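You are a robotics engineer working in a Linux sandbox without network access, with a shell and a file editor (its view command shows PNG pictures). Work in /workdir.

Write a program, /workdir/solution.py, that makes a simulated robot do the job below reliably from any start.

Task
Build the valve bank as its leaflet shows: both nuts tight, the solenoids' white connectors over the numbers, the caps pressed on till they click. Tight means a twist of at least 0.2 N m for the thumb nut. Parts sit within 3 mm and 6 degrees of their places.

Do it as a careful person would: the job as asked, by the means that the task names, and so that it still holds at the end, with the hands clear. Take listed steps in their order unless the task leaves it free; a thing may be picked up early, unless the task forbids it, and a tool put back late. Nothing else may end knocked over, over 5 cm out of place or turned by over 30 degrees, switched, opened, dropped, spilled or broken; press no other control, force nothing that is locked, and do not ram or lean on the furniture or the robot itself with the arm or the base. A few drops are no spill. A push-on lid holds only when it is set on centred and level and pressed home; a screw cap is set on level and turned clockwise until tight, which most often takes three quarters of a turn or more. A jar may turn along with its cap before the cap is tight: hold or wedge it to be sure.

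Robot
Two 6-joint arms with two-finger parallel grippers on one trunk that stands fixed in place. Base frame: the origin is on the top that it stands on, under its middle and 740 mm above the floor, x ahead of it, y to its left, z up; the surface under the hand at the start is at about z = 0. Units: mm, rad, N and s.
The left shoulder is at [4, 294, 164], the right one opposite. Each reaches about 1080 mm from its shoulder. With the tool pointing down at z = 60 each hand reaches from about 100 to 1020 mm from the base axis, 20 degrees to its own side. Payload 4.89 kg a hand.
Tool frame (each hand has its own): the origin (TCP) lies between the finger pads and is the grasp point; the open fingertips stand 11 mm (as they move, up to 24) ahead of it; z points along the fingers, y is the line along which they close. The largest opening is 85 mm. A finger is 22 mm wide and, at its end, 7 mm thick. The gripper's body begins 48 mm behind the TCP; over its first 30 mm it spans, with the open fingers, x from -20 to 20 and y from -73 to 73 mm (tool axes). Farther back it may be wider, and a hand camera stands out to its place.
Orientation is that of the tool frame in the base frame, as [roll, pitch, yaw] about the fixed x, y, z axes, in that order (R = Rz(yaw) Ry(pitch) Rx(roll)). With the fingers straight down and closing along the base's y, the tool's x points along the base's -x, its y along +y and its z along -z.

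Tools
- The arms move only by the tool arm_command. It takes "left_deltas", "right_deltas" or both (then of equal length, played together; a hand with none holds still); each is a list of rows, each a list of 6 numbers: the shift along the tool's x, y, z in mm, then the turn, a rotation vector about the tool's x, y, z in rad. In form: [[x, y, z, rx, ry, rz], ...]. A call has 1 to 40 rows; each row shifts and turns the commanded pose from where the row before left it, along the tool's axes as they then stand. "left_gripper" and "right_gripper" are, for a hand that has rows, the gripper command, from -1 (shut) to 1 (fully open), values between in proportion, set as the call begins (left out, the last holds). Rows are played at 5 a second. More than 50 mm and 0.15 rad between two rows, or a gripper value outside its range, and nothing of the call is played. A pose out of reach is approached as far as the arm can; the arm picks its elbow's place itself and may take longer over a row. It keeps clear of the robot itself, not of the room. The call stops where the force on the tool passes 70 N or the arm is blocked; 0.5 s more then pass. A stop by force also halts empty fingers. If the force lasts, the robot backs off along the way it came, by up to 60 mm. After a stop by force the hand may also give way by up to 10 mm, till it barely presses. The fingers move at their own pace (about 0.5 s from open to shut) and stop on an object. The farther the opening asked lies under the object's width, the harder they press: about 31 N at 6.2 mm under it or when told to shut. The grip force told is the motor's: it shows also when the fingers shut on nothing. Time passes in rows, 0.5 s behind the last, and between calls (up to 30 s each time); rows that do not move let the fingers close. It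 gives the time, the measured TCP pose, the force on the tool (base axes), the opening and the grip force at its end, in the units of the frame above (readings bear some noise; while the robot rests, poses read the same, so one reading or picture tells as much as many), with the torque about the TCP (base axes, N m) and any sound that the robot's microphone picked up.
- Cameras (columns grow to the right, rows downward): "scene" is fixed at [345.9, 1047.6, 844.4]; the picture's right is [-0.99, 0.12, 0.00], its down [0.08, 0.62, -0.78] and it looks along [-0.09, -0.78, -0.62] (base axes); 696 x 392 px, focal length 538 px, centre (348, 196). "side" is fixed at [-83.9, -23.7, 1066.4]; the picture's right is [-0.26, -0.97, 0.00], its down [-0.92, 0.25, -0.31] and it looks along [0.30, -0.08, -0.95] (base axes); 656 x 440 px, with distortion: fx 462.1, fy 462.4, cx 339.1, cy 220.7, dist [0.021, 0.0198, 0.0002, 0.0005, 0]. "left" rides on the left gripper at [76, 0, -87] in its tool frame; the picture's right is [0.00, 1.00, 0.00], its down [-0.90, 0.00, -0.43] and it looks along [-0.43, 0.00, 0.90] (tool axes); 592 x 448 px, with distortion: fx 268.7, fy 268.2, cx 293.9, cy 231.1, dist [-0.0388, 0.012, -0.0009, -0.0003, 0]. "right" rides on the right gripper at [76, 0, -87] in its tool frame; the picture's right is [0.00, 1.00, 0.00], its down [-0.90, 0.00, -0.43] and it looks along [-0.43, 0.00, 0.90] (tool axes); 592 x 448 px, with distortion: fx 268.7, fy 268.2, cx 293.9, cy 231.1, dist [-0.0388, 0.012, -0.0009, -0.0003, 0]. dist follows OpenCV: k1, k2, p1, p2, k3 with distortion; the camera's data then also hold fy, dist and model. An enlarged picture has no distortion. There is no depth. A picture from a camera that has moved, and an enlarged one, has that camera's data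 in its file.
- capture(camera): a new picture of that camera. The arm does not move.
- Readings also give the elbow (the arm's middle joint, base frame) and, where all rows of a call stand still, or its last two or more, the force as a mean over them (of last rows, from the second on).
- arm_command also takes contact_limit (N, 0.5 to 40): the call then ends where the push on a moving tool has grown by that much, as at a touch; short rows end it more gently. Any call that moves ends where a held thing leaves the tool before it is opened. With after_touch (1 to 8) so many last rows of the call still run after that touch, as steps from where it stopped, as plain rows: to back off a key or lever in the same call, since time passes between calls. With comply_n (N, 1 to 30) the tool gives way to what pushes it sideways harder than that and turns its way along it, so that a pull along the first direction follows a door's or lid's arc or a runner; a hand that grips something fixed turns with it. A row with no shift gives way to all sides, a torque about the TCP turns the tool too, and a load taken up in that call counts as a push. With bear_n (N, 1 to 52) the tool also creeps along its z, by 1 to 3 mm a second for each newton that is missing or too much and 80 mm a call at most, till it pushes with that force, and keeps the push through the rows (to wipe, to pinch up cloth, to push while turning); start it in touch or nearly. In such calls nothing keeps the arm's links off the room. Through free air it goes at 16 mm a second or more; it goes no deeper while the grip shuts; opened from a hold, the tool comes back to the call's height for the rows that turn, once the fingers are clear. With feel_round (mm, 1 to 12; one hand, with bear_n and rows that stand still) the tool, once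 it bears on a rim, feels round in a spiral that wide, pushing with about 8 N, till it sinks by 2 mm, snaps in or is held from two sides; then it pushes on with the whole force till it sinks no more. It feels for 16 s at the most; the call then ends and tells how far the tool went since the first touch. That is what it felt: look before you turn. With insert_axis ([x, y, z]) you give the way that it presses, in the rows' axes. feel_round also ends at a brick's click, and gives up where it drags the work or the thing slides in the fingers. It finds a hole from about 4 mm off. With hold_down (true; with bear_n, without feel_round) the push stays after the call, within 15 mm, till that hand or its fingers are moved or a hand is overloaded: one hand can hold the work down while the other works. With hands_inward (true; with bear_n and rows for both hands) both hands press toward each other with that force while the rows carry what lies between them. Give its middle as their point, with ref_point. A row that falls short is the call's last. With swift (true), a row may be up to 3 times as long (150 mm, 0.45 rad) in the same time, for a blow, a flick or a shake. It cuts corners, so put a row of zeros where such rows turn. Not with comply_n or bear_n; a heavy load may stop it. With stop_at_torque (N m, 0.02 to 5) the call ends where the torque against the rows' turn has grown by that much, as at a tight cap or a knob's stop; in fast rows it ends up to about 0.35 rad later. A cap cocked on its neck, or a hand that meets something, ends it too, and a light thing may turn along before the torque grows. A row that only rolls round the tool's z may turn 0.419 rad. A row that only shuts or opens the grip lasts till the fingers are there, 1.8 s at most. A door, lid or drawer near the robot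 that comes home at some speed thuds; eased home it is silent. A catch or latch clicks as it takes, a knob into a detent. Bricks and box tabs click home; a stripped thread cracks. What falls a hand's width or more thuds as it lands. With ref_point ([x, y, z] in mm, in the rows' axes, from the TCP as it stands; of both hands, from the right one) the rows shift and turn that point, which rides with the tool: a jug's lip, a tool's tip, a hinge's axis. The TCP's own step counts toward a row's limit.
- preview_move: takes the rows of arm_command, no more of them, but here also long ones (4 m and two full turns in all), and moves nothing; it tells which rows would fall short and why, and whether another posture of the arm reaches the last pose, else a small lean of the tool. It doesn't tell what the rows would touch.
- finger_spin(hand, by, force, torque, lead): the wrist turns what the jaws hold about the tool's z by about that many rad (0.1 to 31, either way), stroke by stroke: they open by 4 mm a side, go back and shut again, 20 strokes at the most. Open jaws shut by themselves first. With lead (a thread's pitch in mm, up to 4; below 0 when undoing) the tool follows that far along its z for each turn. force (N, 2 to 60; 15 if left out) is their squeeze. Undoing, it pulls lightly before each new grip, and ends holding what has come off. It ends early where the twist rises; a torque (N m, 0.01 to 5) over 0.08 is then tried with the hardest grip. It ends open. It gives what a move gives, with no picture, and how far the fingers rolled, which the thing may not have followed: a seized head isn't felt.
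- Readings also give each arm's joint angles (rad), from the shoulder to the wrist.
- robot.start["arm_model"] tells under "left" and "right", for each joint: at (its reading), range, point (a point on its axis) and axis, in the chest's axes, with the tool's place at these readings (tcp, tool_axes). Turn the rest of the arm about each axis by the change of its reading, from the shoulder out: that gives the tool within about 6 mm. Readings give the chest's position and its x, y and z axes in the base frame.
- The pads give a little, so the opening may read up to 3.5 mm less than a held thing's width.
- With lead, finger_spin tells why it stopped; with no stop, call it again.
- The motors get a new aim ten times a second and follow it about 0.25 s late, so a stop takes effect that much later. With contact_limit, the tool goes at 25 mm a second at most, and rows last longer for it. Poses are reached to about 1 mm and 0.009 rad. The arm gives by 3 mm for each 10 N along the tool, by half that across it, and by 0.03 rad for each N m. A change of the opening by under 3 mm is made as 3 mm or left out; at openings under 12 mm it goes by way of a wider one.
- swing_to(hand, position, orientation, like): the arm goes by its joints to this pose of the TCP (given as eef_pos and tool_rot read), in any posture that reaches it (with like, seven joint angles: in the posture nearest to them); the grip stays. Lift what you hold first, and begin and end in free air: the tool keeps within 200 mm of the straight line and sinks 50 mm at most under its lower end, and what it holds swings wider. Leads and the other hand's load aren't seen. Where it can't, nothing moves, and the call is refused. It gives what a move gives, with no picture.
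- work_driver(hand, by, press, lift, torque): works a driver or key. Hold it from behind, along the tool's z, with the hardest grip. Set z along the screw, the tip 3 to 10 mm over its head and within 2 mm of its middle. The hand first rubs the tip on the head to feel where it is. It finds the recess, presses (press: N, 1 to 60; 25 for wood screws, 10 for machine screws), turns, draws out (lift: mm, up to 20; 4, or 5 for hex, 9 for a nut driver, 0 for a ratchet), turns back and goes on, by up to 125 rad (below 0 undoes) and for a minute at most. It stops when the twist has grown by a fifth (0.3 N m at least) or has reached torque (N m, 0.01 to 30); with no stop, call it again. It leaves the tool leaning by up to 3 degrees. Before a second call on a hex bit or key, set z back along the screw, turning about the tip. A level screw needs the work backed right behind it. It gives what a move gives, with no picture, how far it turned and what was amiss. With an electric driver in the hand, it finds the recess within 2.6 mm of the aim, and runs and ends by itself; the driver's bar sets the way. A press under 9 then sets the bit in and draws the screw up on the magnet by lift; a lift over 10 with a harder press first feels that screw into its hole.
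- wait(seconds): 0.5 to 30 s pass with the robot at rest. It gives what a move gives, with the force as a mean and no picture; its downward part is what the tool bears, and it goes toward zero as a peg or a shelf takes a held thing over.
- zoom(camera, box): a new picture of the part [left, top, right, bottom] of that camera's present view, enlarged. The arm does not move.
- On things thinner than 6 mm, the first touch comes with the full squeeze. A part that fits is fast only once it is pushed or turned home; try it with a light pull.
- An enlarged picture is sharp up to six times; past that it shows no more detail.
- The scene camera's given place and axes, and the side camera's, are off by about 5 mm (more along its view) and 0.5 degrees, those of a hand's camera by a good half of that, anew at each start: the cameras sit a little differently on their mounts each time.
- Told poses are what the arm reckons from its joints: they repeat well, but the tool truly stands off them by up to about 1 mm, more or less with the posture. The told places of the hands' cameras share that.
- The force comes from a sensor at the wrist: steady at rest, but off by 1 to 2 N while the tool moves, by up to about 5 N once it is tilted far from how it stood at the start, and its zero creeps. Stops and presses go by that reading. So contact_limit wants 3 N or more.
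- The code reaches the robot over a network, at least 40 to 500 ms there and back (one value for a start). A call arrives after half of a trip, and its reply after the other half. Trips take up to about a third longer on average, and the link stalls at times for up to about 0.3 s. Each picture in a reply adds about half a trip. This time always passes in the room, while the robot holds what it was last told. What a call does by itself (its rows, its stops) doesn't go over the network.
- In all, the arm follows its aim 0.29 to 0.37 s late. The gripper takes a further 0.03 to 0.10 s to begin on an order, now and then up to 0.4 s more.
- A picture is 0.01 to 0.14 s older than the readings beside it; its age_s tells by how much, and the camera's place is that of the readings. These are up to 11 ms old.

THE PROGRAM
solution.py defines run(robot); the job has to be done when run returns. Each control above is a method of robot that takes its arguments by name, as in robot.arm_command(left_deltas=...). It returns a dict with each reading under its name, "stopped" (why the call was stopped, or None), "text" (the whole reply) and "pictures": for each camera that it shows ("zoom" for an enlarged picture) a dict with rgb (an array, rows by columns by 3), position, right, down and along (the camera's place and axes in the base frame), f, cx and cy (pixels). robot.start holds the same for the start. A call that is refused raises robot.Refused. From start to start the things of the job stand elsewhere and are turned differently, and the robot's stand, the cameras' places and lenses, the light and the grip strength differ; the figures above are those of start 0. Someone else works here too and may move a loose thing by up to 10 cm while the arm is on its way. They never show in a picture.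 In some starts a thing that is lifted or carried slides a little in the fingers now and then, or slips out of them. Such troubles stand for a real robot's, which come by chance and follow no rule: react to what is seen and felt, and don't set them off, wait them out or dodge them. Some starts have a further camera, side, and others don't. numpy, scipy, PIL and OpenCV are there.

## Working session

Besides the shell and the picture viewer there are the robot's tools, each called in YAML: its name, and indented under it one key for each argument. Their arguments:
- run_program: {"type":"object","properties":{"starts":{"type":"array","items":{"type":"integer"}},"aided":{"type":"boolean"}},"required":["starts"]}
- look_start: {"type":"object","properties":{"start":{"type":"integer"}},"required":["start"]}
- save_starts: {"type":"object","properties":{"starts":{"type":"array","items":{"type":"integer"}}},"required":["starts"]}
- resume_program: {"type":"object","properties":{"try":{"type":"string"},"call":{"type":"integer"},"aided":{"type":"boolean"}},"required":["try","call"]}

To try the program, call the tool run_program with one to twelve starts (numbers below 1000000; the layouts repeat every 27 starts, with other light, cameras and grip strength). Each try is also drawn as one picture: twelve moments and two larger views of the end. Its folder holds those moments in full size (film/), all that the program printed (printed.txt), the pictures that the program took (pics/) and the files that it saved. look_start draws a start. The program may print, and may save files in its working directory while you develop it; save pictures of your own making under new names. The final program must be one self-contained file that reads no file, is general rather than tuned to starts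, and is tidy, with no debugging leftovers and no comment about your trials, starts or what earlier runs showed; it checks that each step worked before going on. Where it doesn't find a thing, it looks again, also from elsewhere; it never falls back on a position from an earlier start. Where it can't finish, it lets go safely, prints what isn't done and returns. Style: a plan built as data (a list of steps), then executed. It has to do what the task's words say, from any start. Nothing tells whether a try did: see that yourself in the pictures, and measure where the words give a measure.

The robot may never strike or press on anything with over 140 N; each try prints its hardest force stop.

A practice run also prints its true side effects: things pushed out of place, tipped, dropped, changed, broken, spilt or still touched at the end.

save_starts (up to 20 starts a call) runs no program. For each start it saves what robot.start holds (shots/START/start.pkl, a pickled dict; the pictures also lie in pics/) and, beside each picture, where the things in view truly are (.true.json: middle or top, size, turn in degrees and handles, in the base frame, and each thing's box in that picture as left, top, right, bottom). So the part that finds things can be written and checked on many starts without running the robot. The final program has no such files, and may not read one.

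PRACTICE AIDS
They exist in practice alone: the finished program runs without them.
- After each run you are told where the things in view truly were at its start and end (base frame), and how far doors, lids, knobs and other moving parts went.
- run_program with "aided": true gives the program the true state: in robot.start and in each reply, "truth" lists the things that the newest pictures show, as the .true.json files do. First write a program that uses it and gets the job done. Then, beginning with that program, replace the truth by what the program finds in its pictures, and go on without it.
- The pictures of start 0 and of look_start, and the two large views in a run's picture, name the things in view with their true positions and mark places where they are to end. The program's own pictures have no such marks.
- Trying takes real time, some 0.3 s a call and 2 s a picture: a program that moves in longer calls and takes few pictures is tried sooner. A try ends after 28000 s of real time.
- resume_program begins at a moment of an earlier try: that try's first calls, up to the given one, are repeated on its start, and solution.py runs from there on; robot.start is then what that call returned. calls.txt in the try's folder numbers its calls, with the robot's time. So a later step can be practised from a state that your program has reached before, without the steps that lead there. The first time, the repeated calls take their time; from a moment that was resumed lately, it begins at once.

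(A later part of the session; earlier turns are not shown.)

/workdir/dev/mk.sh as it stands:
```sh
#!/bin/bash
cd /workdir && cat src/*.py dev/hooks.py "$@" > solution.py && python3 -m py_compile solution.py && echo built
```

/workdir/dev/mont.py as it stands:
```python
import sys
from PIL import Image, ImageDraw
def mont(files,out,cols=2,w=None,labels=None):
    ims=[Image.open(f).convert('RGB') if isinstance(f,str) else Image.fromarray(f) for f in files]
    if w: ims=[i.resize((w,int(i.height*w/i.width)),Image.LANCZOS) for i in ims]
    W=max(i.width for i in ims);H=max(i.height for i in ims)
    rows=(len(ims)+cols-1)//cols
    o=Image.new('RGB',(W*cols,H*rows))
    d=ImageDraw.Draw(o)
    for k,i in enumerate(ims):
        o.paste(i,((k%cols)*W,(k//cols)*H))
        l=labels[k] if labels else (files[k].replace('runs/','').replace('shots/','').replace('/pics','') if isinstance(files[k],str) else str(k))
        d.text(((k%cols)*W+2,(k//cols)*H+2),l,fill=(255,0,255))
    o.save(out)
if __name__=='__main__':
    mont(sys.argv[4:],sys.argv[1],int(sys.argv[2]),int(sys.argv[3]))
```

View /workdir/runs/047_start209/film.png

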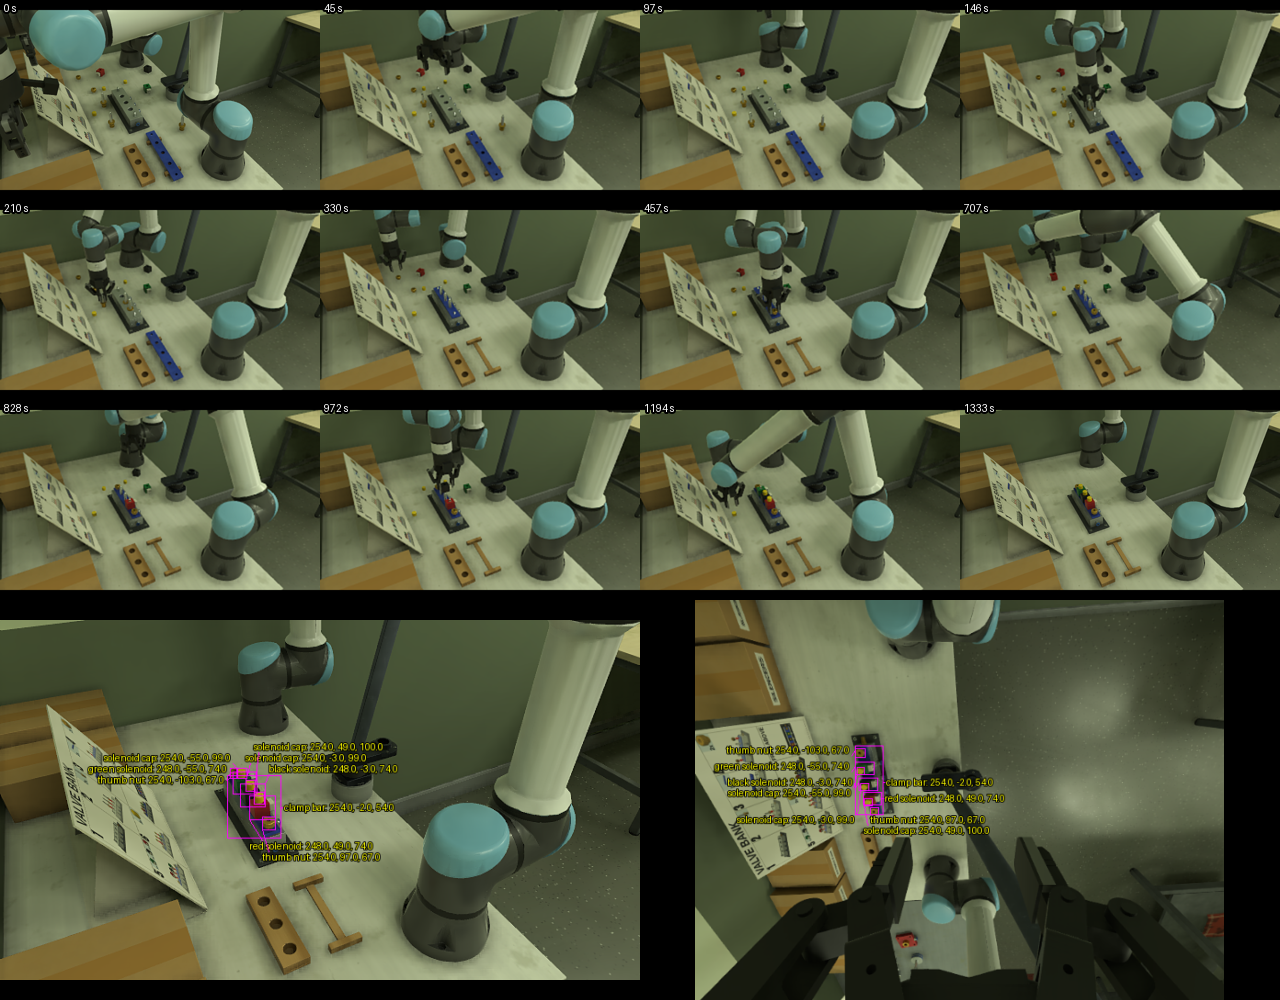

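View /workdir/runs/047_start210/film.png

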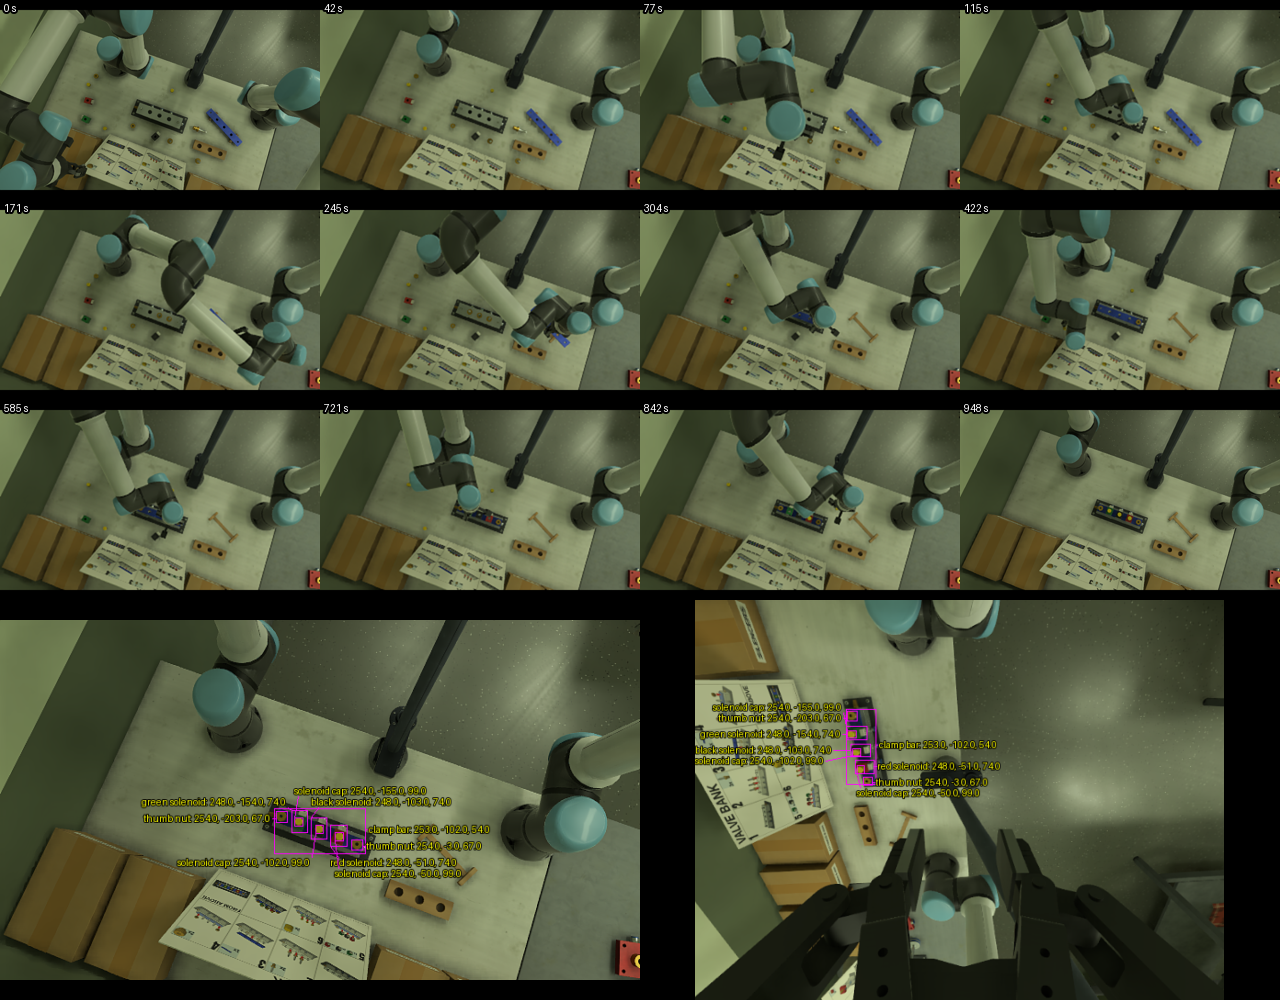

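```bash
cd /workdir && grep -n "stop_at_torque" runs/047_start210/calls.txt | cut -c1-260 | sed -n 1,14p; sed -n 1,3p runs/047_start210/calls.txt | cut -c1-300
```

```text
1 0.1 s capture
2 0.2 s capture
3 1.3 s arm_command
```

run_program:
  starts: [219,220,221,222,225,227,228,229,231,232,233,235]

```text
start 219: the program ran to its end; ended at 871 s after 548 calls; force stops 0; side effects: none; picture: runs/048_start219/film.png
truly, at the start (base frame, mm): valve cartridge middle [392.0, 192.0, 39.0], turned 177.0 degrees; valve cartridge middle [384.0, 79.0, 39.0], turned -21.0 degrees; valve cartridge middle [388.0, -124.0, 39.0], turned 76.0 degrees; clamp bar middle [174.0, 204.0, 18.0], turned -73.0 degrees; red solenoid middle [212.0, -501.0, 16.0], turned -93.0 degrees; black solenoid middle [151.0, -174.0, 16.0], turned -39.0 degrees; green solenoid middle [329.0, -276.0, 16.0], turned 117.0 degrees; thumb nut middle [271.0, -374.0, 9.0], turned 75.0 degrees; thumb nut middle [98.0, -262.0, 9.0], turned -19.0 degrees; solenoid cap middle [164.0, -30.0, 8.0], turned -73.0 degrees; solenoid cap middle [349.0, -408.0, 8.0], turned 74.0 degrees; solenoid cap middle [375.0, -607.0, 8.0], turned -50.0 degrees; valve bank leaflet middle [537.0, -103.0, 133.0], turned -91.0 degrees; stock carton middle [599.0, 214.0, 45.0], turned -91.0 degrees; stock carton middle [599.0, 394.0, 60.0], turned -90.0 degrees; stock carton middle [599.0, -420.0, 50.0], turned -90.0 degrees
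truly, at the end (base frame, mm): valve cartridge middle [254.0, -155.0, 61.0], turned -138.0 degrees; valve cartridge middle [254.0, -51.0, 61.0], turned -96.0 degrees; valve cartridge middle [254.0, -103.0, 61.0], turned 121.0 degrees; clamp bar middle [254.0, -102.0, 54.0], turned -90.0 degrees; red solenoid middle [248.0, -51.0, 74.0], turned -90.0 degrees; black solenoid middle [249.0, -103.0, 74.0], turned -90.0 degrees; green solenoid middle [248.0, -155.0, 74.0], turned -90.0 degrees; thumb nut middle [254.0, -3.0, 67.0], turned -170.0 degrees; thumb nut middle [254.0, -203.0, 67.0], turned 66.0 degrees; solenoid cap middle [254.0, -103.0, 100.0], turned -103.0 degrees; solenoid cap middle [254.0, -51.0, 100.0], turned -16.0 degrees; solenoid cap middle [254.0, -155.0, 100.0], turned 25.0 degrees
The valve bank is built.

start 220: the program ran to its end; ended at 897 s after 527 calls; force stops 0; side effects: none; picture: runs/048_start220/film.png
truly, at the start (base frame, mm): valve cartridge middle [346.0, 58.0, 39.0], turned -139.0 degrees; valve cartridge middle [319.0, 164.0, 39.0], turned 118.0 degrees; valve cartridge middle [361.0, -6.0, 39.0], turned 130.0 degrees; clamp bar middle [245.0, 312.0, 18.0], turned -84.0 degrees; red solenoid middle [300.0, -278.0, 16.0], turned -69.0 degrees; black solenoid middle [77.0, -174.0, 16.0], turned -130.0 degrees; green solenoid middle [188.0, -11.0, 16.0], turned 82.0 degrees; thumb nut middle [334.0, -333.0, 9.0], turned 95.0 degrees; thumb nut middle [275.0, -380.0, 9.0], turned 168.0 degrees; solenoid cap middle [209.0, -394.0, 8.0], turned -11.0 degrees; solenoid cap middle [135.0, -40.0, 8.0], turned -154.0 degrees; solenoid cap middle [290.0, -200.0, 8.0], turned 110.0 degrees; stock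 carton middle [599.0, -320.0, 50.0], turned -89.0 degrees; stock carton middle [599.0, 314.0, 45.0], turned -91.0 degrees; stock carton middle [599.0, -500.0, 65.0], turned -90.0 degrees; stock carton middle [599.0, 494.0, 60.0], turned -89.0 degrees
truly, at the end (base frame, mm): valve cartridge middle [254.0, -55.0, 61.0], turned -139.0 degrees; valve cartridge middle [254.0, 49.0, 61.0], turned -2.0 degrees; valve cartridge middle [254.0, -3.0, 61.0], turned 160.0 degrees; clamp bar middle [254.0, -2.0, 54.0], turned -90.0 degrees; red solenoid middle [247.0, 49.0, 74.0], turned -90.0 degrees; black solenoid middle [248.0, -2.0, 74.0], turned -90.0 degrees; green solenoid middle [248.0, -54.0, 74.0], turned -90.0 degrees; thumb nut middle [254.0, 97.0, 67.0], turned 139.0 degrees; thumb nut middle [254.0, -103.0, 67.0], turned -56.0 degrees; solenoid cap middle [254.0, -55.0, 100.0], turned 33.0 degrees; solenoid cap middle [254.0, -3.0, 100.0], turned -169.0 degrees; solenoid cap middle [253.0, 49.0, 100.0], turned -161.0 degrees
The valve bank is built.

start 221: the program ran to its end; ended at 881 s after 588 calls; force stops 0; side effects: none; picture: runs/048_start221/film.png
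truly, at the start (base frame, mm): valve cartridge middle [359.0, 173.0, 39.0], turned -118.0 degrees; valve cartridge middle [68.0, -41.0, 39.0], turned -97.0 degrees; valve cartridge middle [293.0, -24.0, 39.0], turned -10.0 degrees; clamp bar middle [163.0, 234.0, 18.0], turned -96.0 degrees; red solenoid middle [181.0, -387.0, 16.0], turned 111.0 degrees; black solenoid middle [239.0, -505.0, 16.0], turned 41.0 degrees; green solenoid middle [321.0, -206.0, 16.0], turned -32.0 degrees; thumb nut middle [277.0, -413.0, 9.0], turned 133.0 degrees; thumb nut middle [220.0, -333.0, 9.0], turned -93.0 degrees; solenoid cap middle [347.0, -494.0, 8.0], turned 168.0 degrees; solenoid cap middle [350.0, -52.0, 8.0], turned -27.0 degrees; solenoid cap middle [351.0, -355.0, 8.0], turned -101.0 degrees; stock carton middle [549.0, 214.0, 45.0], turned -91.0 degrees; valve bank leaflet middle [478.0, -103.0, 133.0], turned -90.0 degrees; stock carton middle [549.0, 394.0, 60.0], turned -89.0 degrees; stock carton middle [549.0, -600.0, 65.0], turned -90.0 degrees
truly, at the end (base frame, mm): valve cartridge middle [204.0, -103.0, 61.0], turned -71.0 degrees; valve cartridge middle [204.0, -155.0, 61.0], turned -111.0 degrees; valve cartridge middle [204.0, -51.0, 61.0], turned -146.0 degrees; clamp bar middle [204.0, -104.0, 54.0], turned -90.0 degrees; red solenoid middle [198.0, -51.0, 74.0], turned -90.0 degrees; black solenoid middle [198.0, -103.0, 74.0], turned -90.0 degrees; green solenoid middle [198.0, -155.0, 74.0], turned -90.0 degrees; thumb nut middle [204.0, -203.0, 67.0], turned -160.0 degrees; thumb nut middle [204.0, -3.0, 67.0], turned 44.0 degrees; solenoid cap middle [204.0, -155.0, 99.0], turned -163.0 degrees; solenoid cap middle [204.0, -103.0,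 99.0], turned -73.0 degrees; solenoid cap middle [204.0, -51.0, 100.0], turned -146.0 degrees
The valve bank is built.

start 222: the program ran to its end; ended at 993 s after 606 calls; force stops 0; side effects: none; picture: runs/048_start222/film.png
truly, at the start (base frame, mm): valve cartridge middle [144.0, 107.0, 39.0], turned -56.0 degrees; valve cartridge middle [352.0, -15.0, 39.0], turned 54.0 degrees; valve cartridge middle [347.0, -119.0, 39.0], turned -23.0 degrees; clamp bar middle [216.0, 200.0, 18.0], turned -89.0 degrees; red solenoid middle [325.0, -265.0, 16.0], turned -114.0 degrees; black solenoid middle [148.0, -276.0, 16.0], turned 20.0 degrees; green solenoid middle [134.0, -66.0, 16.0], turned -71.0 degrees; thumb nut middle [285.0, -441.0, 9.0], turned 53.0 degrees; thumb nut middle [427.0, -389.0, 9.0], turned 23.0 degrees; solenoid cap middle [378.0, -536.0, 8.0], turned 39.0 degrees; solenoid cap middle [175.0, -362.0, 8.0], turned -46.0 degrees; solenoid cap middle [377.0, -207.0, 8.0], turned -36.0 degrees; valve bank leaflet middle [519.0, -103.0, 133.0], turned -92.0 degrees; stock carton middle [599.0, 214.0, 45.0], turned -91.0 degrees
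truly, at the end (base frame, mm): valve cartridge middle [254.0, -51.0, 61.0], turned 169.0 degrees; valve cartridge middle [255.0, -103.0, 61.0], turned 100.0 degrees; valve cartridge middle [254.0, -155.0, 61.0], turned -23.0 degrees; clamp bar middle [254.0, -102.0, 54.0], turned -90.0 degrees; red solenoid middle [248.0, -51.0, 74.0], turned -90.0 degrees; black solenoid middle [249.0, -102.0, 74.0], turned -90.0 degrees; green solenoid middle [248.0, -155.0, 74.0], turned -90.0 degrees; thumb nut middle [254.0, -3.0, 67.0], turned -172.0 degrees; thumb nut middle [254.0, -203.0, 67.0], turned 106.0 degrees; solenoid cap middle [254.0, -103.0, 99.0], turned -55.0 degrees; solenoid cap middle [254.0, -155.0, 100.0], turned 13.0 degrees; solenoid cap middle [254.0, -51.0, 99.0], turned -36.0 degrees
cap onto station 2: the fingers missed the cap
The valve bank is built.

start 225: the program ran to its end; ended at 994 s after 603 calls; force stops 0; side effects: none; picture: runs/048_start225/film.png
truly, at the start (base frame, mm): valve cartridge middle [226.0, 357.0, 39.0], turned 55.0 degrees; valve cartridge middle [352.0, -147.0, 39.0], turned -152.0 degrees; valve cartridge middle [404.0, 181.0, 39.0], turned -7.0 degrees; clamp bar middle [180.0, 184.0, 18.0], turned -118.0 degrees; red solenoid middle [235.0, -596.0, 16.0], turned -83.0 degrees; black solenoid middle [175.0, -91.0, 16.0], turned 66.0 degrees; green solenoid middle [287.0, -326.0, 16.0], turned 27.0 degrees; thumb nut middle [381.0, -399.0, 9.0], turned 44.0 degrees; thumb nut middle [389.0, -451.0, 9.0], turned -77.0 degrees; solenoid cap middle [390.0, -42.0, 8.0], turned -147.0 degrees; solenoid cap middle [331.0, -504.0, 8.0], turned 91.0 degrees; solenoid cap middle [105.0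, -223.0, 8.0], turned 16.0 degrees; stock carton middle [599.0, 214.0, 45.0], turned -91.0 degrees; stock carton middle [599.0, 394.0, 60.0], turned -90.0 degrees; cartridge rack middle [327.0, 197.0, 10.0], turned -90.0 degrees; stock carton middle [599.0, -600.0, 65.0], turned -90.0 degrees
truly, at the end (base frame, mm): valve cartridge middle [254.0, -51.0, 61.0], turned -80.0 degrees; valve cartridge middle [254.0, -103.0, 61.0], turned -121.0 degrees; valve cartridge middle [254.0, -155.0, 61.0], turned 23.0 degrees; clamp bar middle [253.0, -102.0, 54.0], turned -90.0 degrees; red solenoid middle [247.0, -50.0, 74.0], turned -90.0 degrees; black solenoid middle [249.0, -103.0, 74.0], turned -90.0 degrees; green solenoid middle [248.0, -155.0, 74.0], turned -91.0 degrees; thumb nut middle [254.0, -203.0, 67.0], turned -86.0 degrees; thumb nut middle [254.0, -3.0, 67.0], turned -58.0 degrees; solenoid cap middle [254.0, -103.0, 100.0], turned -147.0 degrees; solenoid cap middle [254.0, -155.0, 99.0], turned 106.0 degrees; solenoid cap middle [254.0, -51.0, 99.0], turned 15.0 degrees
thumb nut onto stud 1: the right arm was stopped: stopped in row 5 (right hand): the held thing left the tool; the commanded pose is now the measured one
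thumb nut onto stud 2: the right arm was stopped: stopped in row 5 (right hand): the held thing left the tool; the commanded pose is now the measured one
thumb nut onto stud 2: the right arm was stopped: stopped in row 5 (right hand): the held thing left the tool; the commanded pose is now the measured one
The valve bank is built.

start 227: the simulator could not run this start; take another

start 228: the program ran to its end; ended at 917 s after 581 calls; force stops 0; side effects: none; picture: runs/048_start228/film.png
truly, at the start (base frame, mm): valve cartridge middle [326.0, 106.0, 39.0], turned 9.0 degrees; valve cartridge middle [363.0, 302.0, 39.0], turned -50.0 degrees; valve cartridge middle [14.0, 234.0, 39.0], turned -98.0 degrees; clamp bar middle [202.0, 336.0, 18.0], turned -89.0 degrees; red solenoid middle [101.0, -15.0, 16.0], turned 90.0 degrees; black solenoid middle [113.0, 75.0, 16.0], turned -75.0 degrees; green solenoid middle [355.0, -260.0, 16.0], turned -141.0 degrees; thumb nut middle [300.0, -39.0, 9.0], turned -74.0 degrees; thumb nut middle [260.0, -369.0, 9.0], turned 64.0 degrees; solenoid cap middle [94.0, -269.0, 8.0], turned 104.0 degrees; solenoid cap middle [131.0, -313.0, 8.0], turned 128.0 degrees; solenoid cap middle [206.0, -252.0, 8.0], turned 162.0 degrees; stock carton middle [549.0, -270.0, 50.0], turned -90.0 degrees; valve bank leaflet middle [485.0, 43.0, 133.0], turned -91.0 degrees; stock carton middle [549.0, 364.0, 45.0], turned -91.0 degrees; stock carton middle [549.0, -450.0, 65.0], turned -90.0 degrees
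truly, at the end (base frame, mm): valve cartridge middle [204.0, 47.0, 61.0], turned 38.0 degrees; valve cartridge middle [204.0, -5.0, 61.0], turned -6.0 degrees; clamp bar middle [203.0, 48.0, 54.0], turned -90.0 degrees; red solenoid middle [198.0, 99.0, 74.0], turned -90.0 degrees; black solenoid middle [198.0, 47.0, 74.0], turned -90.0 degrees; green solenoid middle [199.0, -5.0, 74.0], turned -90.0 degrees; thumb nut middle [204.0, 147.0, 67.0], turned -16.0 degrees; thumb nut middle [204.0, -53.0, 67.0], turned -164.0 degrees; solenoid cap middle [204.0, 47.0, 100.0], turned 88.0 degrees; solenoid cap middle [204.0, -5.0, 99.0], turned 158.0 degrees; solenoid cap middle [204.0, 99.0, 100.0], turned -3.0 degrees
green solenoid onto station 3: the green solenoid does not sit right
The valve bank is built.

start 229: the program ran to its end; ended at 984 s after 694 calls; force stops 0; side effects: none; picture: runs/048_start229/film.png
truly, at the start (base frame, mm): valve cartridge middle [413.0, 422.0, 39.0], turned -24.0 degrees; valve cartridge middle [388.0, 22.0, 39.0], turned -160.0 degrees; valve cartridge middle [426.0, 278.0, 39.0], turned 78.0 degrees; clamp bar middle [189.0, 221.0, 18.0], turned -119.0 degrees; red solenoid middle [267.0, -381.0, 16.0], turned -111.0 degrees; black solenoid middle [311.0, -303.0, 16.0], turned 160.0 degrees; green solenoid middle [314.0, -190.0, 16.0], turned -121.0 degrees; thumb nut middle [90.0, -244.0, 9.0], turned 54.0 degrees; thumb nut middle [303.0, -458.0, 9.0], turned -148.0 degrees; solenoid cap middle [433.0, -287.0, 8.0], turned -52.0 degrees; solenoid cap middle [339.0, 34.0, 8.0], turned -29.0 degrees; solenoid cap middle [163.0, -229.0, 8.0], turned -174.0 degrees; valve bank leaflet middle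 [528.0, -3.0, 133.0], turned -90.0 degrees; stock carton middle [599.0, 314.0, 45.0], turned -91.0 degrees; stock carton middle [599.0, -320.0, 50.0], turned -90.0 degrees; cartridge rack middle [327.0, 297.0, 10.0], turned -90.0 degrees
truly, at the end (base frame, mm): valve cartridge middle [254.0, -3.0, 61.0], turned -70.0 degrees; valve cartridge middle [254.0, -55.0, 61.0], turned -131.0 degrees; valve cartridge middle [254.0, 49.0, 61.0], turned 138.0 degrees; clamp bar middle [254.0, -2.0, 54.0], turned -90.0 degrees; red solenoid middle [249.0, 49.0, 74.0], turned -90.0 degrees; black solenoid middle [248.0, -3.0, 74.0], turned -90.0 degrees; green solenoid middle [248.0, -55.0, 74.0], turned -91.0 degrees; thumb nut middle [254.0, 97.0, 67.0], turned 179.0 degrees; thumb nut middle [254.0, -103.0, 67.0], turned 170.0 degrees; solenoid cap middle [254.0, -55.0, 99.0], turned -142.0 degrees; solenoid cap middle [254.0, -3.0, 100.0], turned 31.0 degrees; solenoid cap middle [254.0, 49.0, 100.0], turned -173.0 degrees
cartridge into bore 1: the right arm was stopped: stopped in row 5 (right hand): the held thing left the tool; the commanded pose is now the measured one
clamp bar over the stems: the clamp bar has slid in the fingers
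red solenoid onto station 1: the left arm was stopped: stopped in row 6 (left hand): the held thing left the tool; the commanded pose is now the measured one
red solenoid onto station 1: the left arm was stopped: stopped in row 5 (left hand): the held thing left the tool; the commanded pose is now the measured one
red solenoid onto station 1: the red solenoid has slid in the fingers
The valve bank is built.

start 231: the program ran to its end; ended at 748 s after 536 calls; force stops 0; side effects: none; picture: runs/048_start231/film.png
truly, at the start (base frame, mm): valve cartridge middle [106.0, 236.0, 39.0], turned 78.0 degrees; valve cartridge middle [354.0, 168.0, 39.0], turned 100.0 degrees; valve cartridge middle [128.0, 56.0, 39.0], turned -20.0 degrees; clamp bar middle [227.0, 325.0, 18.0], turned -89.0 degrees; red solenoid middle [74.0, -168.0, 16.0], turned -75.0 degrees; black solenoid middle [85.0, -14.0, 16.0], turned -2.0 degrees; green solenoid middle [369.0, -71.0, 16.0], turned 178.0 degrees; thumb nut middle [189.0, -356.0, 9.0], turned -36.0 degrees; thumb nut middle [343.0, -175.0, 9.0], turned -81.0 degrees; solenoid cap middle [290.0, -403.0, 8.0], turned -87.0 degrees; solenoid cap middle [154.0, -174.0, 8.0], turned -9.0 degrees; solenoid cap middle [273.0, -294.0, 8.0], turned -151.0 degrees; stock carton middle [599.0, 314.0, 45.0], turned -91.0 degrees; stock carton middle [599.0, -320.0, 50.0], turned -90.0 degrees; stock carton middle [599.0, 494.0, 60.0], turned -90.0 degrees; valve bank leaflet middle [523.0, -3.0, 133.0], turned -92.0 degrees
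truly, at the end (base frame, mm): valve cartridge middle [254.0, 49.0, 61.0], turned -43.0 degrees; valve cartridge middle [254.0, -3.0, 61.0], turned 113.0 degrees; valve cartridge middle [254.0, -55.0, 61.0], turned -5.0 degrees; clamp bar middle [253.0, -3.0, 54.0], turned -90.0 degrees; red solenoid middle [247.0, 49.0, 74.0], turned -90.0 degrees; black solenoid middle [248.0, -4.0, 74.0], turned -90.0 degrees; green solenoid middle [248.0, -55.0, 74.0], turned -90.0 degrees; thumb nut middle [254.0, -103.0, 67.0], turned 133.0 degrees; thumb nut middle [254.0, 97.0, 67.0], turned -37.0 degrees; solenoid cap middle [254.0, -55.0, 99.0], turned -86.0 degrees; solenoid cap middle [254.0, -3.0, 99.0], turned -11.0 degrees; solenoid cap middle [254.0, 49.0, 100.0], turned 120.0 degrees
The valve bank is built.

start 232: the program ran to its end; ended at 856 s after 565 calls; force stops 0; side effects: none; picture: runs/048_start232/film.png
truly, at the start (base frame, mm): valve cartridge middle [334.0, -40.0, 39.0], turned 32.0 degrees; valve cartridge middle [93.0, 154.0, 39.0], turned 80.0 degrees; valve cartridge middle [434.0, 184.0, 39.0], turned -109.0 degrees; clamp bar middle [236.0, 196.0, 18.0], turned -90.0 degrees; red solenoid middle [246.0, -592.0, 16.0], turned 2.0 degrees; black solenoid middle [367.0, -368.0, 16.0], turned -43.0 degrees; green solenoid middle [196.0, -374.0, 16.0], turned -44.0 degrees; thumb nut middle [303.0, -318.0, 9.0], turned -14.0 degrees; thumb nut middle [241.0, -435.0, 9.0], turned 64.0 degrees; solenoid cap middle [326.0, 63.0, 8.0], turned -84.0 degrees; solenoid cap middle [360.0, -477.0, 8.0], turned 51.0 degrees; solenoid cap middle [352.0, -139.0, 8.0], turned 47.0 degrees; stock carton middle [599.0, -420.0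, 50.0], turned -89.0 degrees; valve bank leaflet middle [531.0, -105.0, 133.0], turned -92.0 degrees; stock carton middle [599.0, 214.0, 45.0], turned -91.0 degrees; stock carton middle [599.0, -600.0, 65.0], turned -90.0 degrees
truly, at the end (base frame, mm): valve cartridge middle [254.0, -102.0, 61.0], turned 78.0 degrees; valve cartridge middle [254.0, -51.0, 61.0], turned -55.0 degrees; valve cartridge middle [254.0, -154.0, 61.0], turned -33.0 degrees; clamp bar middle [253.0, -102.0, 54.0], turned -90.0 degrees; red solenoid middle [248.0, -50.0, 74.0], turned -90.0 degrees; black solenoid middle [249.0, -102.0, 74.0], turned -90.0 degrees; green solenoid middle [248.0, -155.0, 74.0], turned -90.0 degrees; thumb nut middle [254.0, -3.0, 67.0], turned 29.0 degrees; thumb nut middle [254.0, -203.0, 67.0], turned 152.0 degrees; solenoid cap middle [254.0, -102.0, 99.0], turned -55.0 degrees; solenoid cap middle [254.0, -154.0, 100.0], turned 52.0 degrees; solenoid cap middle [254.0, -51.0, 100.0], turned 108.0 degrees
cap onto station 1: the cap has slid in the fingers
The valve bank is built.

start 233: the program ran to its end; ended at 933 s after 580 calls; force stops 0; side effects: none; picture: runs/048_start233/film.png
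truly, at the start (base frame, mm): valve cartridge middle [405.0, 148.0, 39.0], turned 94.0 degrees; valve cartridge middle [162.0, -63.0, 39.0], turned -140.0 degrees; valve cartridge middle [311.0, -94.0, 39.0], turned 126.0 degrees; clamp bar middle [247.0, 228.0, 18.0], turned -82.0 degrees; red solenoid middle [331.0, -299.0, 16.0], turned -79.0 degrees; black solenoid middle [190.0, -493.0, 16.0], turned 62.0 degrees; green solenoid middle [71.0, -88.0, 16.0], turned -162.0 degrees; thumb nut middle [250.0, -454.0, 9.0], turned 60.0 degrees; thumb nut middle [337.0, -571.0, 9.0], turned -85.0 degrees; solenoid cap middle [380.0, -179.0, 8.0], turned -18.0 degrees; solenoid cap middle [179.0, -266.0, 8.0], turned -119.0 degrees; solenoid cap middle [81.0, -282.0, 8.0], turned -131.0 degrees; stock carton middle [599.0, 214.0, 45.0], turned -91.0 degrees; stock carton middle [599.0, 394.0, 60.0], turned -90.0 degrees; cartridge rack middle [353.0, 212.0, 10.0], turned -78.0 degrees; stock carton middle [599.0, -600.0, 65.0], turned -90.0 degrees
truly, at the end (base frame, mm): valve cartridge middle [254.0, -155.0, 61.0], turned 142.0 degrees; valve cartridge middle [254.0, -51.0, 61.0], turned 85.0 degrees; valve cartridge middle [254.0, -103.0, 61.0], turned -145.0 degrees; clamp bar middle [254.0, -102.0, 54.0], turned -90.0 degrees; red solenoid middle [248.0, -51.0, 74.0], turned -90.0 degrees; black solenoid middle [248.0, -103.0, 74.0], turned -90.0 degrees; green solenoid middle [248.0, -155.0, 74.0], turned -90.0 degrees; thumb nut middle [254.0, -203.0, 67.0], turned 169.0 degrees; thumb nut middle [254.0, -3.0, 67.0], turned 3.0 degrees; solenoid cap middle [254.0, -50.0, 100.0], turned -48.0 degrees; solenoid cap middle [254.0, -103.0, 99.0], turned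 -103.0 degrees; solenoid cap middle [254.0, -155.0, 99.0], turned -130.0 degrees
The valve bank is built.

start 235: the program ran to its end; ended at 872 s after 584 calls; force stops 0; side effects: none; picture: runs/048_start235/film.png
truly, at the start (base frame, mm): valve cartridge middle [347.0, 132.0, 39.0], turned 35.0 degrees; valve cartridge middle [138.0, 65.0, 39.0], turned 59.0 degrees; valve cartridge middle [183.0, 156.0, 39.0], turned -61.0 degrees; clamp bar middle [256.0, 277.0, 18.0], turned -89.0 degrees; red solenoid middle [225.0, -536.0, 16.0], turned -74.0 degrees; black solenoid middle [360.0, -59.0, 16.0], turned 79.0 degrees; green solenoid middle [374.0, -462.0, 16.0], turned -22.0 degrees; thumb nut middle [149.0, -278.0, 9.0], turned -76.0 degrees; thumb nut middle [112.0, -141.0, 9.0], turned -161.0 degrees; solenoid cap middle [397.0, 67.0, 8.0], turned 96.0 degrees; solenoid cap middle [194.0, -409.0, 8.0], turned 155.0 degrees; solenoid cap middle [265.0, -395.0, 8.0], turned 169.0 degrees; stock carton middle [599.0, 314.0, 45.0], turned -91.0 degrees; valve bank leaflet middle [528.0, -3.0, 133.0], turned -90.0 degrees; stock carton middle [599.0, -320.0, 50.0], turned -90.0 degrees; stock carton middle [599.0, 494.0, 60.0], turned -90.0 degrees
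truly, at the end (base frame, mm): valve cartridge middle [254.0, -3.0, 61.0], turned 53.0 degrees; valve cartridge middle [254.0, 49.0, 61.0], turned -59.0 degrees; valve cartridge middle [254.0, -55.0, 61.0], turned -66.0 degrees; clamp bar middle [254.0, -4.0, 54.0], turned -90.0 degrees; red solenoid middle [248.0, 48.0, 74.0], turned -90.0 degrees; black solenoid middle [248.0, -4.0, 74.0], turned -90.0 degrees; green solenoid middle [248.0, -55.0, 74.0], turned -90.0 degrees; thumb nut middle [254.0, -103.0, 67.0], turned -26.0 degrees; thumb nut middle [254.0, 97.0, 67.0], turned -29.0 degrees; solenoid cap middle [254.0, 49.0, 100.0], turned -174.0 degrees; solenoid cap middle [254.0, -55.0, 99.0], turned -129.0 degrees; solenoid cap middle [254.0, -3.0, 99.0], turned 169.0 degrees
The valve bank is built.
```

```bash
cd /workdir; ls runs/048_start227 runs/048_start228 2>&1 | head -20; tail -3 runs/048_start227/calls.txt; cat runs/048_start227/printed.txt; ls runs/048_start228/pics | wc -l; ls runs/048_start228/pics | tail -60 | grep png | tr '\n' ' '; grep -n "" runs/048_start228/calls.txt | sed -n '420,480p' | cut -d: -f2 | tr '\n' ';'
```

```text
ls: cannot access 'runs/048_start227': No such file or directory
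runs/048_start228:
calls.txt
film
film.png
pics
printed.txt
solution.py
276
488_zoom.png 492_left.png 493_zoom.png 494_zoom.png 496_zoom.png 502_zoom.png 507_zoom.png 508_left.png 528_zoom.png 532_left.png 533_zoom.png 534_zoom.png 536_zoom.png 544_zoom.png 550_zoom.png 551_left.png 570_zoom.png 574_left.png 575_zoom.png 576_zoom.png 578_zoom.png 586_zoom.png 598_left.png 599_zoom.png 600_zoom.png 602_zoom.png 608_zoom.png 613_zoom.png 614_left.png 633_zoom.png 420 698.9 s zoom;421 700.2 s arm_command;422 703.0 s arm_command;423 704.9 s arm_command;424 705.2 s zoom;425 707.2 s arm_command;426 707.6 s preview_move;427 708.6 s arm_command;428 710.7 s arm_command;429 710.9 s zoom;430 711.3 s capture;431 712.5 s arm_command;432 715.9 s arm_command;433 717.8 s arm_command;434 718.9 s arm_command;435 720.5 s arm_command;436 722.2 s arm_command;437 722.5 s zoom;438 723.9 s preview_move;439 726.0 s arm_command;440 726.2 s preview_move;441 726.5 s capture;442 727.2 s zoom;443 728.6 s zoom;444 732.5 s arm_command;445 732.8 s zoom;446 734.1 s arm_command;447 735.1 s arm_command;448 736.2 s arm_command;449 739.0 s arm_command;450 740.3 s arm_command;451 740.5 s zoom;452 742.7 s arm_command;453 743.1 s preview_move;454 748.4 s arm_command;455 750.5 s arm_command;456 750.7 s zoom;457 751.1 s capture;458 752.5 s arm_command;459 753.6 s arm_command;460 754.6 s arm_command;461 755.6 s arm_command;462 756.7 s arm_command;463 758.7 s arm_command;464 760.6 s arm_command;465 761.7 s arm_command;466 762.9 s arm_command;467 764.1 s arm_command;468 765.8 s arm_command;469 766.8 s arm_command;470 768.5 s arm_command;471 770.4 s arm_command;472 771.4 s arm_command;473 772.5 s arm_command;474 773.9 s arm_command;475 775.1 s arm_command;476 775.4 s zoom;477 775.9 s preview_move;478 779.0 s arm_command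;479 779.2 s preview_move;480 779.5 s capture;tail: cannot open 'runs/048_start227/calls.txt' for reading: No such file or directory
cat: runs/048_start227/printed.txt: No such file or directory
```

View /workdir/runs/048_start228/film.png

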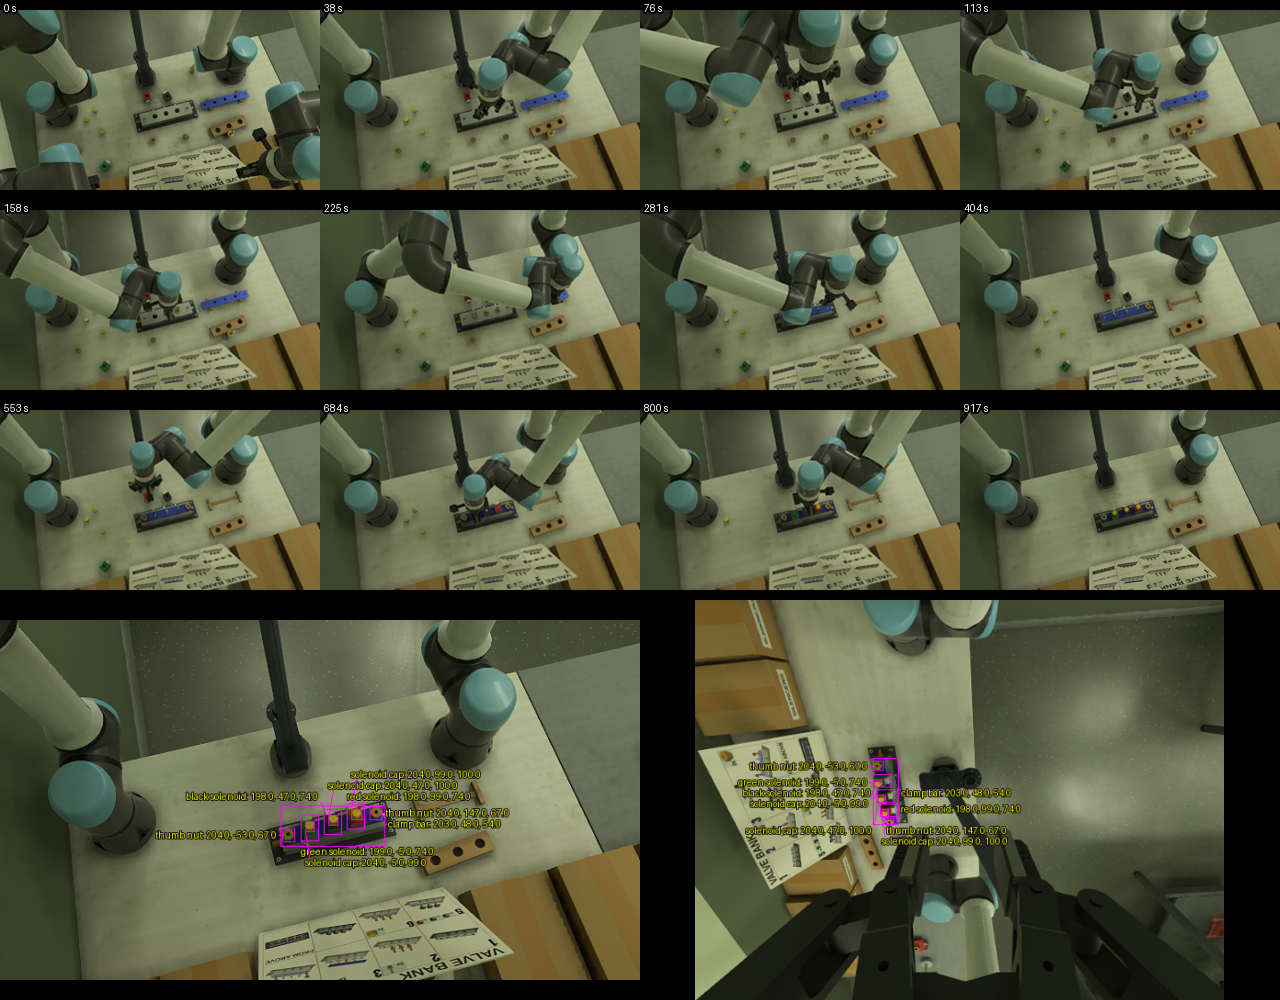

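```bash
cd /workdir && ls runs/048_start228/pics | grep png | awk -F_ '$1>=425 && $1<=492' | tr '\n' ' '; echo; grep -n "" runs/048_start228/calls.txt | sed -n '396,421p' | cut -d: -f2 | tr '\n' ';'; cat runs/048_start228/pics/488_zoom.json
```

```text
433_zoom.png 437_left.png 438_zoom.png 439_zoom.png 441_zoom.png 445_zoom.png 451_zoom.png 452_left.png 462_zoom.png 466_left.png 467_zoom.png 468_zoom.png 470_zoom.png 474_zoom.png 479_zoom.png 480_left.png 488_zoom.png 492_left.png 
396 646.0 s arm_command;397 646.2 s zoom;398 648.5 s arm_command;399 648.8 s preview_move;400 651.3 s arm_command;401 653.6 s arm_command;402 653.8 s zoom;403 654.3 s capture;404 655.5 s arm_command;405 656.6 s arm_command;406 658.8 s arm_command;407 660.7 s arm_command;408 681.2 s arm_command;409 682.2 s arm_command;410 683.9 s arm_command;411 685.5 s arm_command;412 685.8 s zoom;413 687.4 s preview_move;414 688.5 s arm_command;415 688.8 s preview_move;416 689.0 s capture;417 689.5 s zoom;418 695.0 s zoom;419 698.6 s arm_command;420 698.9 s zoom;421 700.2 s arm_command;{"position": [199.3, -82.0, 243.0], "right": [-1.0, 0.0075, 0.0014], "down": [0.0074, 0.903, 0.4295], "along": [0.0019, 0.4295, -0.903], "f": 1606.4, "cx": 319.1, "cy": 282.6, "age_s": 0.05}
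```

```bash
cd /workdir && P=runs/048_start228/pics; python3 dev/mont.py tmp/b.png 4 400 $P/441_zoom.png $P/445_zoom.png $P/451_zoom.png $P/452_left.png $P/462_zoom.png $P/467_zoom.png $P/479_zoom.png $P/488_zoom.png; awk '{t=$2; if (NR>1 && t-p>12) print FILENAME, $0, t-p; p=t}' runs/047_start210/calls.txt; for d in runs/04[78]_start*; do echo -n "$d: "; awk '{t=$2; if (NR>1 && t-p>14 && $4=="arm_command") printf "%s(%.0f@%.0f) ", $1, t-p, t; p=t}' $d/calls.txt; echo; done
```

```text
runs/047_start210/calls.txt 474 715.7 s arm_command 20.7
runs/047_start180: 111(20@172) 
runs/047_start187: 414(16@703) 
runs/047_start188: 
runs/047_start190: 
runs/047_start191: 86(18@149) 119(20@212) 
runs/047_start197: 
runs/047_start199: 
runs/047_start203: 
runs/047_start209: 
runs/047_start210: 474(21@716) 
runs/047_start211: 
runs/047_start213: 
runs/048_start219: 
runs/048_start220: 
runs/048_start221: 87(19@133) 111(19@182) 
runs/048_start222: 
runs/048_start225: 116(19@195) 
runs/048_start228: 408(20@681) 
runs/048_start229: 
runs/048_start231: 111(19@158) 
runs/048_start232: 
runs/048_start233: 
runs/048_start235: 85(19@130) 114(20@183) 
```

View /workdir/tmp/b.png

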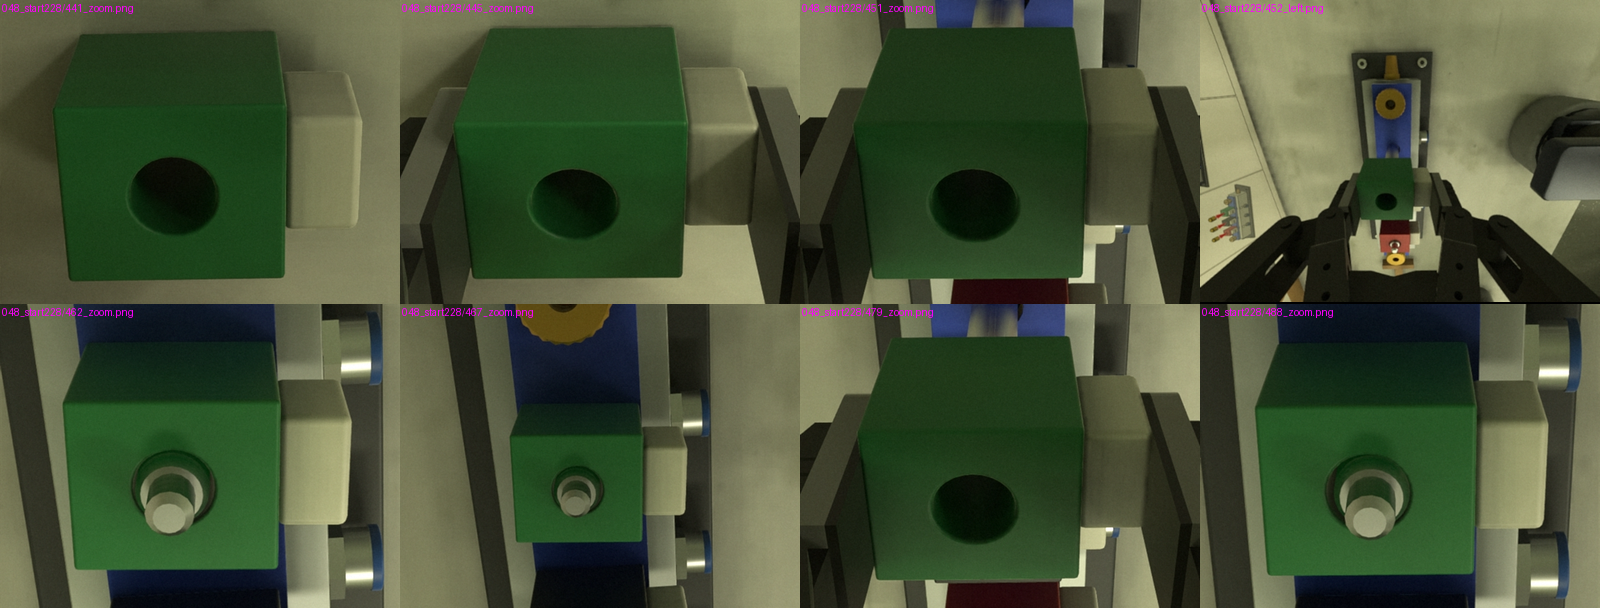

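```bash
cd /workdir && dev/mk.sh
```

```text
built
```

run_program:
  starts: [210,228]
  aided: true

```text
start 210: the program ran to its end; ended at 952 s after 648 calls; force stops 0; side effects: none; picture: runs/049_start210/film.png
truly, at the start (base frame, mm): valve cartridge middle [399.0, 157.0, 39.0], turned 121.0 degrees; valve cartridge middle [248.0, 120.0, 11.0], turned 18.0 degrees; valve cartridge middle [356.0, -8.0, 39.0], turned 44.0 degrees; clamp bar middle [192.0, 231.0, 18.0], turned -118.0 degrees; red solenoid middle [309.0, -476.0, 16.0], turned -174.0 degrees; black solenoid middle [356.0, -83.0, 16.0], turned -117.0 degrees; green solenoid middle [402.0, -460.0, 16.0], turned -7.0 degrees; thumb nut middle [170.0, -500.0, 9.0], turned -66.0 degrees; thumb nut middle [350.0, -215.0, 9.0], turned -3.0 degrees; solenoid cap middle [101.0, -87.0, 8.0], turned 51.0 degrees; solenoid cap middle [413.0, -347.0, 8.0], turned 36.0 degrees; solenoid cap middle [228.0, -521.0, 8.0], turned -31.0 degrees; stock carton middle [599.0, 214.0, 45.0], turned -91.0 degrees; stock carton middle [599.0, 394.0, 60.0], turned -89.0 degrees; stock carton middle [599.0, -420.0, 50.0], turned -89.0 degrees; valve bank leaflet middle [528.0, -103.0, 133.0], turned -90.0 degrees
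truly, at the end (base frame, mm): valve cartridge middle [254.0, -103.0, 61.0], turned 153.0 degrees; valve cartridge middle [254.0, -155.0, 61.0], turned -56.0 degrees; valve cartridge middle [254.0, -51.0, 61.0], turned -37.0 degrees; clamp bar middle [254.0, -104.0, 54.0], turned -90.0 degrees; red solenoid middle [248.0, -52.0, 74.0], turned -90.0 degrees; black solenoid middle [248.0, -103.0, 74.0], turned -90.0 degrees; green solenoid middle [248.0, -155.0, 74.0], turned -90.0 degrees; thumb nut middle [254.0, -203.0, 67.0], turned 77.0 degrees; thumb nut middle [254.0, -3.0, 67.0], turned -120.0 degrees; solenoid cap middle [254.0, -51.0, 100.0], turned -23.0 degrees; solenoid cap middle [254.0, -155.0, 100.0], turned 80.0 degrees; solenoid cap middle [254.0, -103.0, 99.0], turned 78.0 degrees
The valve bank is built.

start 228: the program ran to its end; ended at 886 s after 554 calls; force stops 0; side effects: none; picture: runs/049_start228/film.png
truly, at the start (base frame, mm): valve cartridge middle [326.0, 106.0, 39.0], turned 9.0 degrees; valve cartridge middle [363.0, 302.0, 39.0], turned -50.0 degrees; valve cartridge middle [14.0, 234.0, 39.0], turned -98.0 degrees; clamp bar middle [202.0, 336.0, 18.0], turned -89.0 degrees; red solenoid middle [101.0, -15.0, 16.0], turned 90.0 degrees; black solenoid middle [113.0, 75.0, 16.0], turned -75.0 degrees; green solenoid middle [355.0, -260.0, 16.0], turned -141.0 degrees; thumb nut middle [300.0, -39.0, 9.0], turned -74.0 degrees; thumb nut middle [260.0, -369.0, 9.0], turned 64.0 degrees; solenoid cap middle [94.0, -269.0, 8.0], turned 104.0 degrees; solenoid cap middle [131.0, -313.0, 8.0], turned 128.0 degrees; solenoid cap middle [206.0, -252.0, 8.0], turned 162.0 degrees; stock carton middle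 [549.0, -270.0, 50.0], turned -90.0 degrees; valve bank leaflet middle [485.0, 43.0, 133.0], turned -91.0 degrees; stock carton middle [549.0, 364.0, 45.0], turned -91.0 degrees; stock carton middle [549.0, -450.0, 65.0], turned -90.0 degrees
truly, at the end (base frame, mm): valve cartridge middle [204.0, 47.0, 61.0], turned 24.0 degrees; valve cartridge middle [204.0, -5.0, 61.0], turned -5.0 degrees; clamp bar middle [204.0, 47.0, 54.0], turned -90.0 degrees; red solenoid middle [199.0, 98.0, 74.0], turned -90.0 degrees; black solenoid middle [198.0, 46.0, 74.0], turned -90.0 degrees; green solenoid middle [198.0, -6.0, 74.0], turned -90.0 degrees; thumb nut middle [204.0, 147.0, 67.0], turned -16.0 degrees; thumb nut middle [204.0, -53.0, 67.0], turned -162.0 degrees; solenoid cap middle [204.0, 47.0, 99.0], turned 89.0 degrees; solenoid cap middle [205.0, -5.0, 100.0], turned 158.0 degrees; solenoid cap middle [204.0, 99.0, 99.0], turned -3.0 degrees
The valve bank is built.
```

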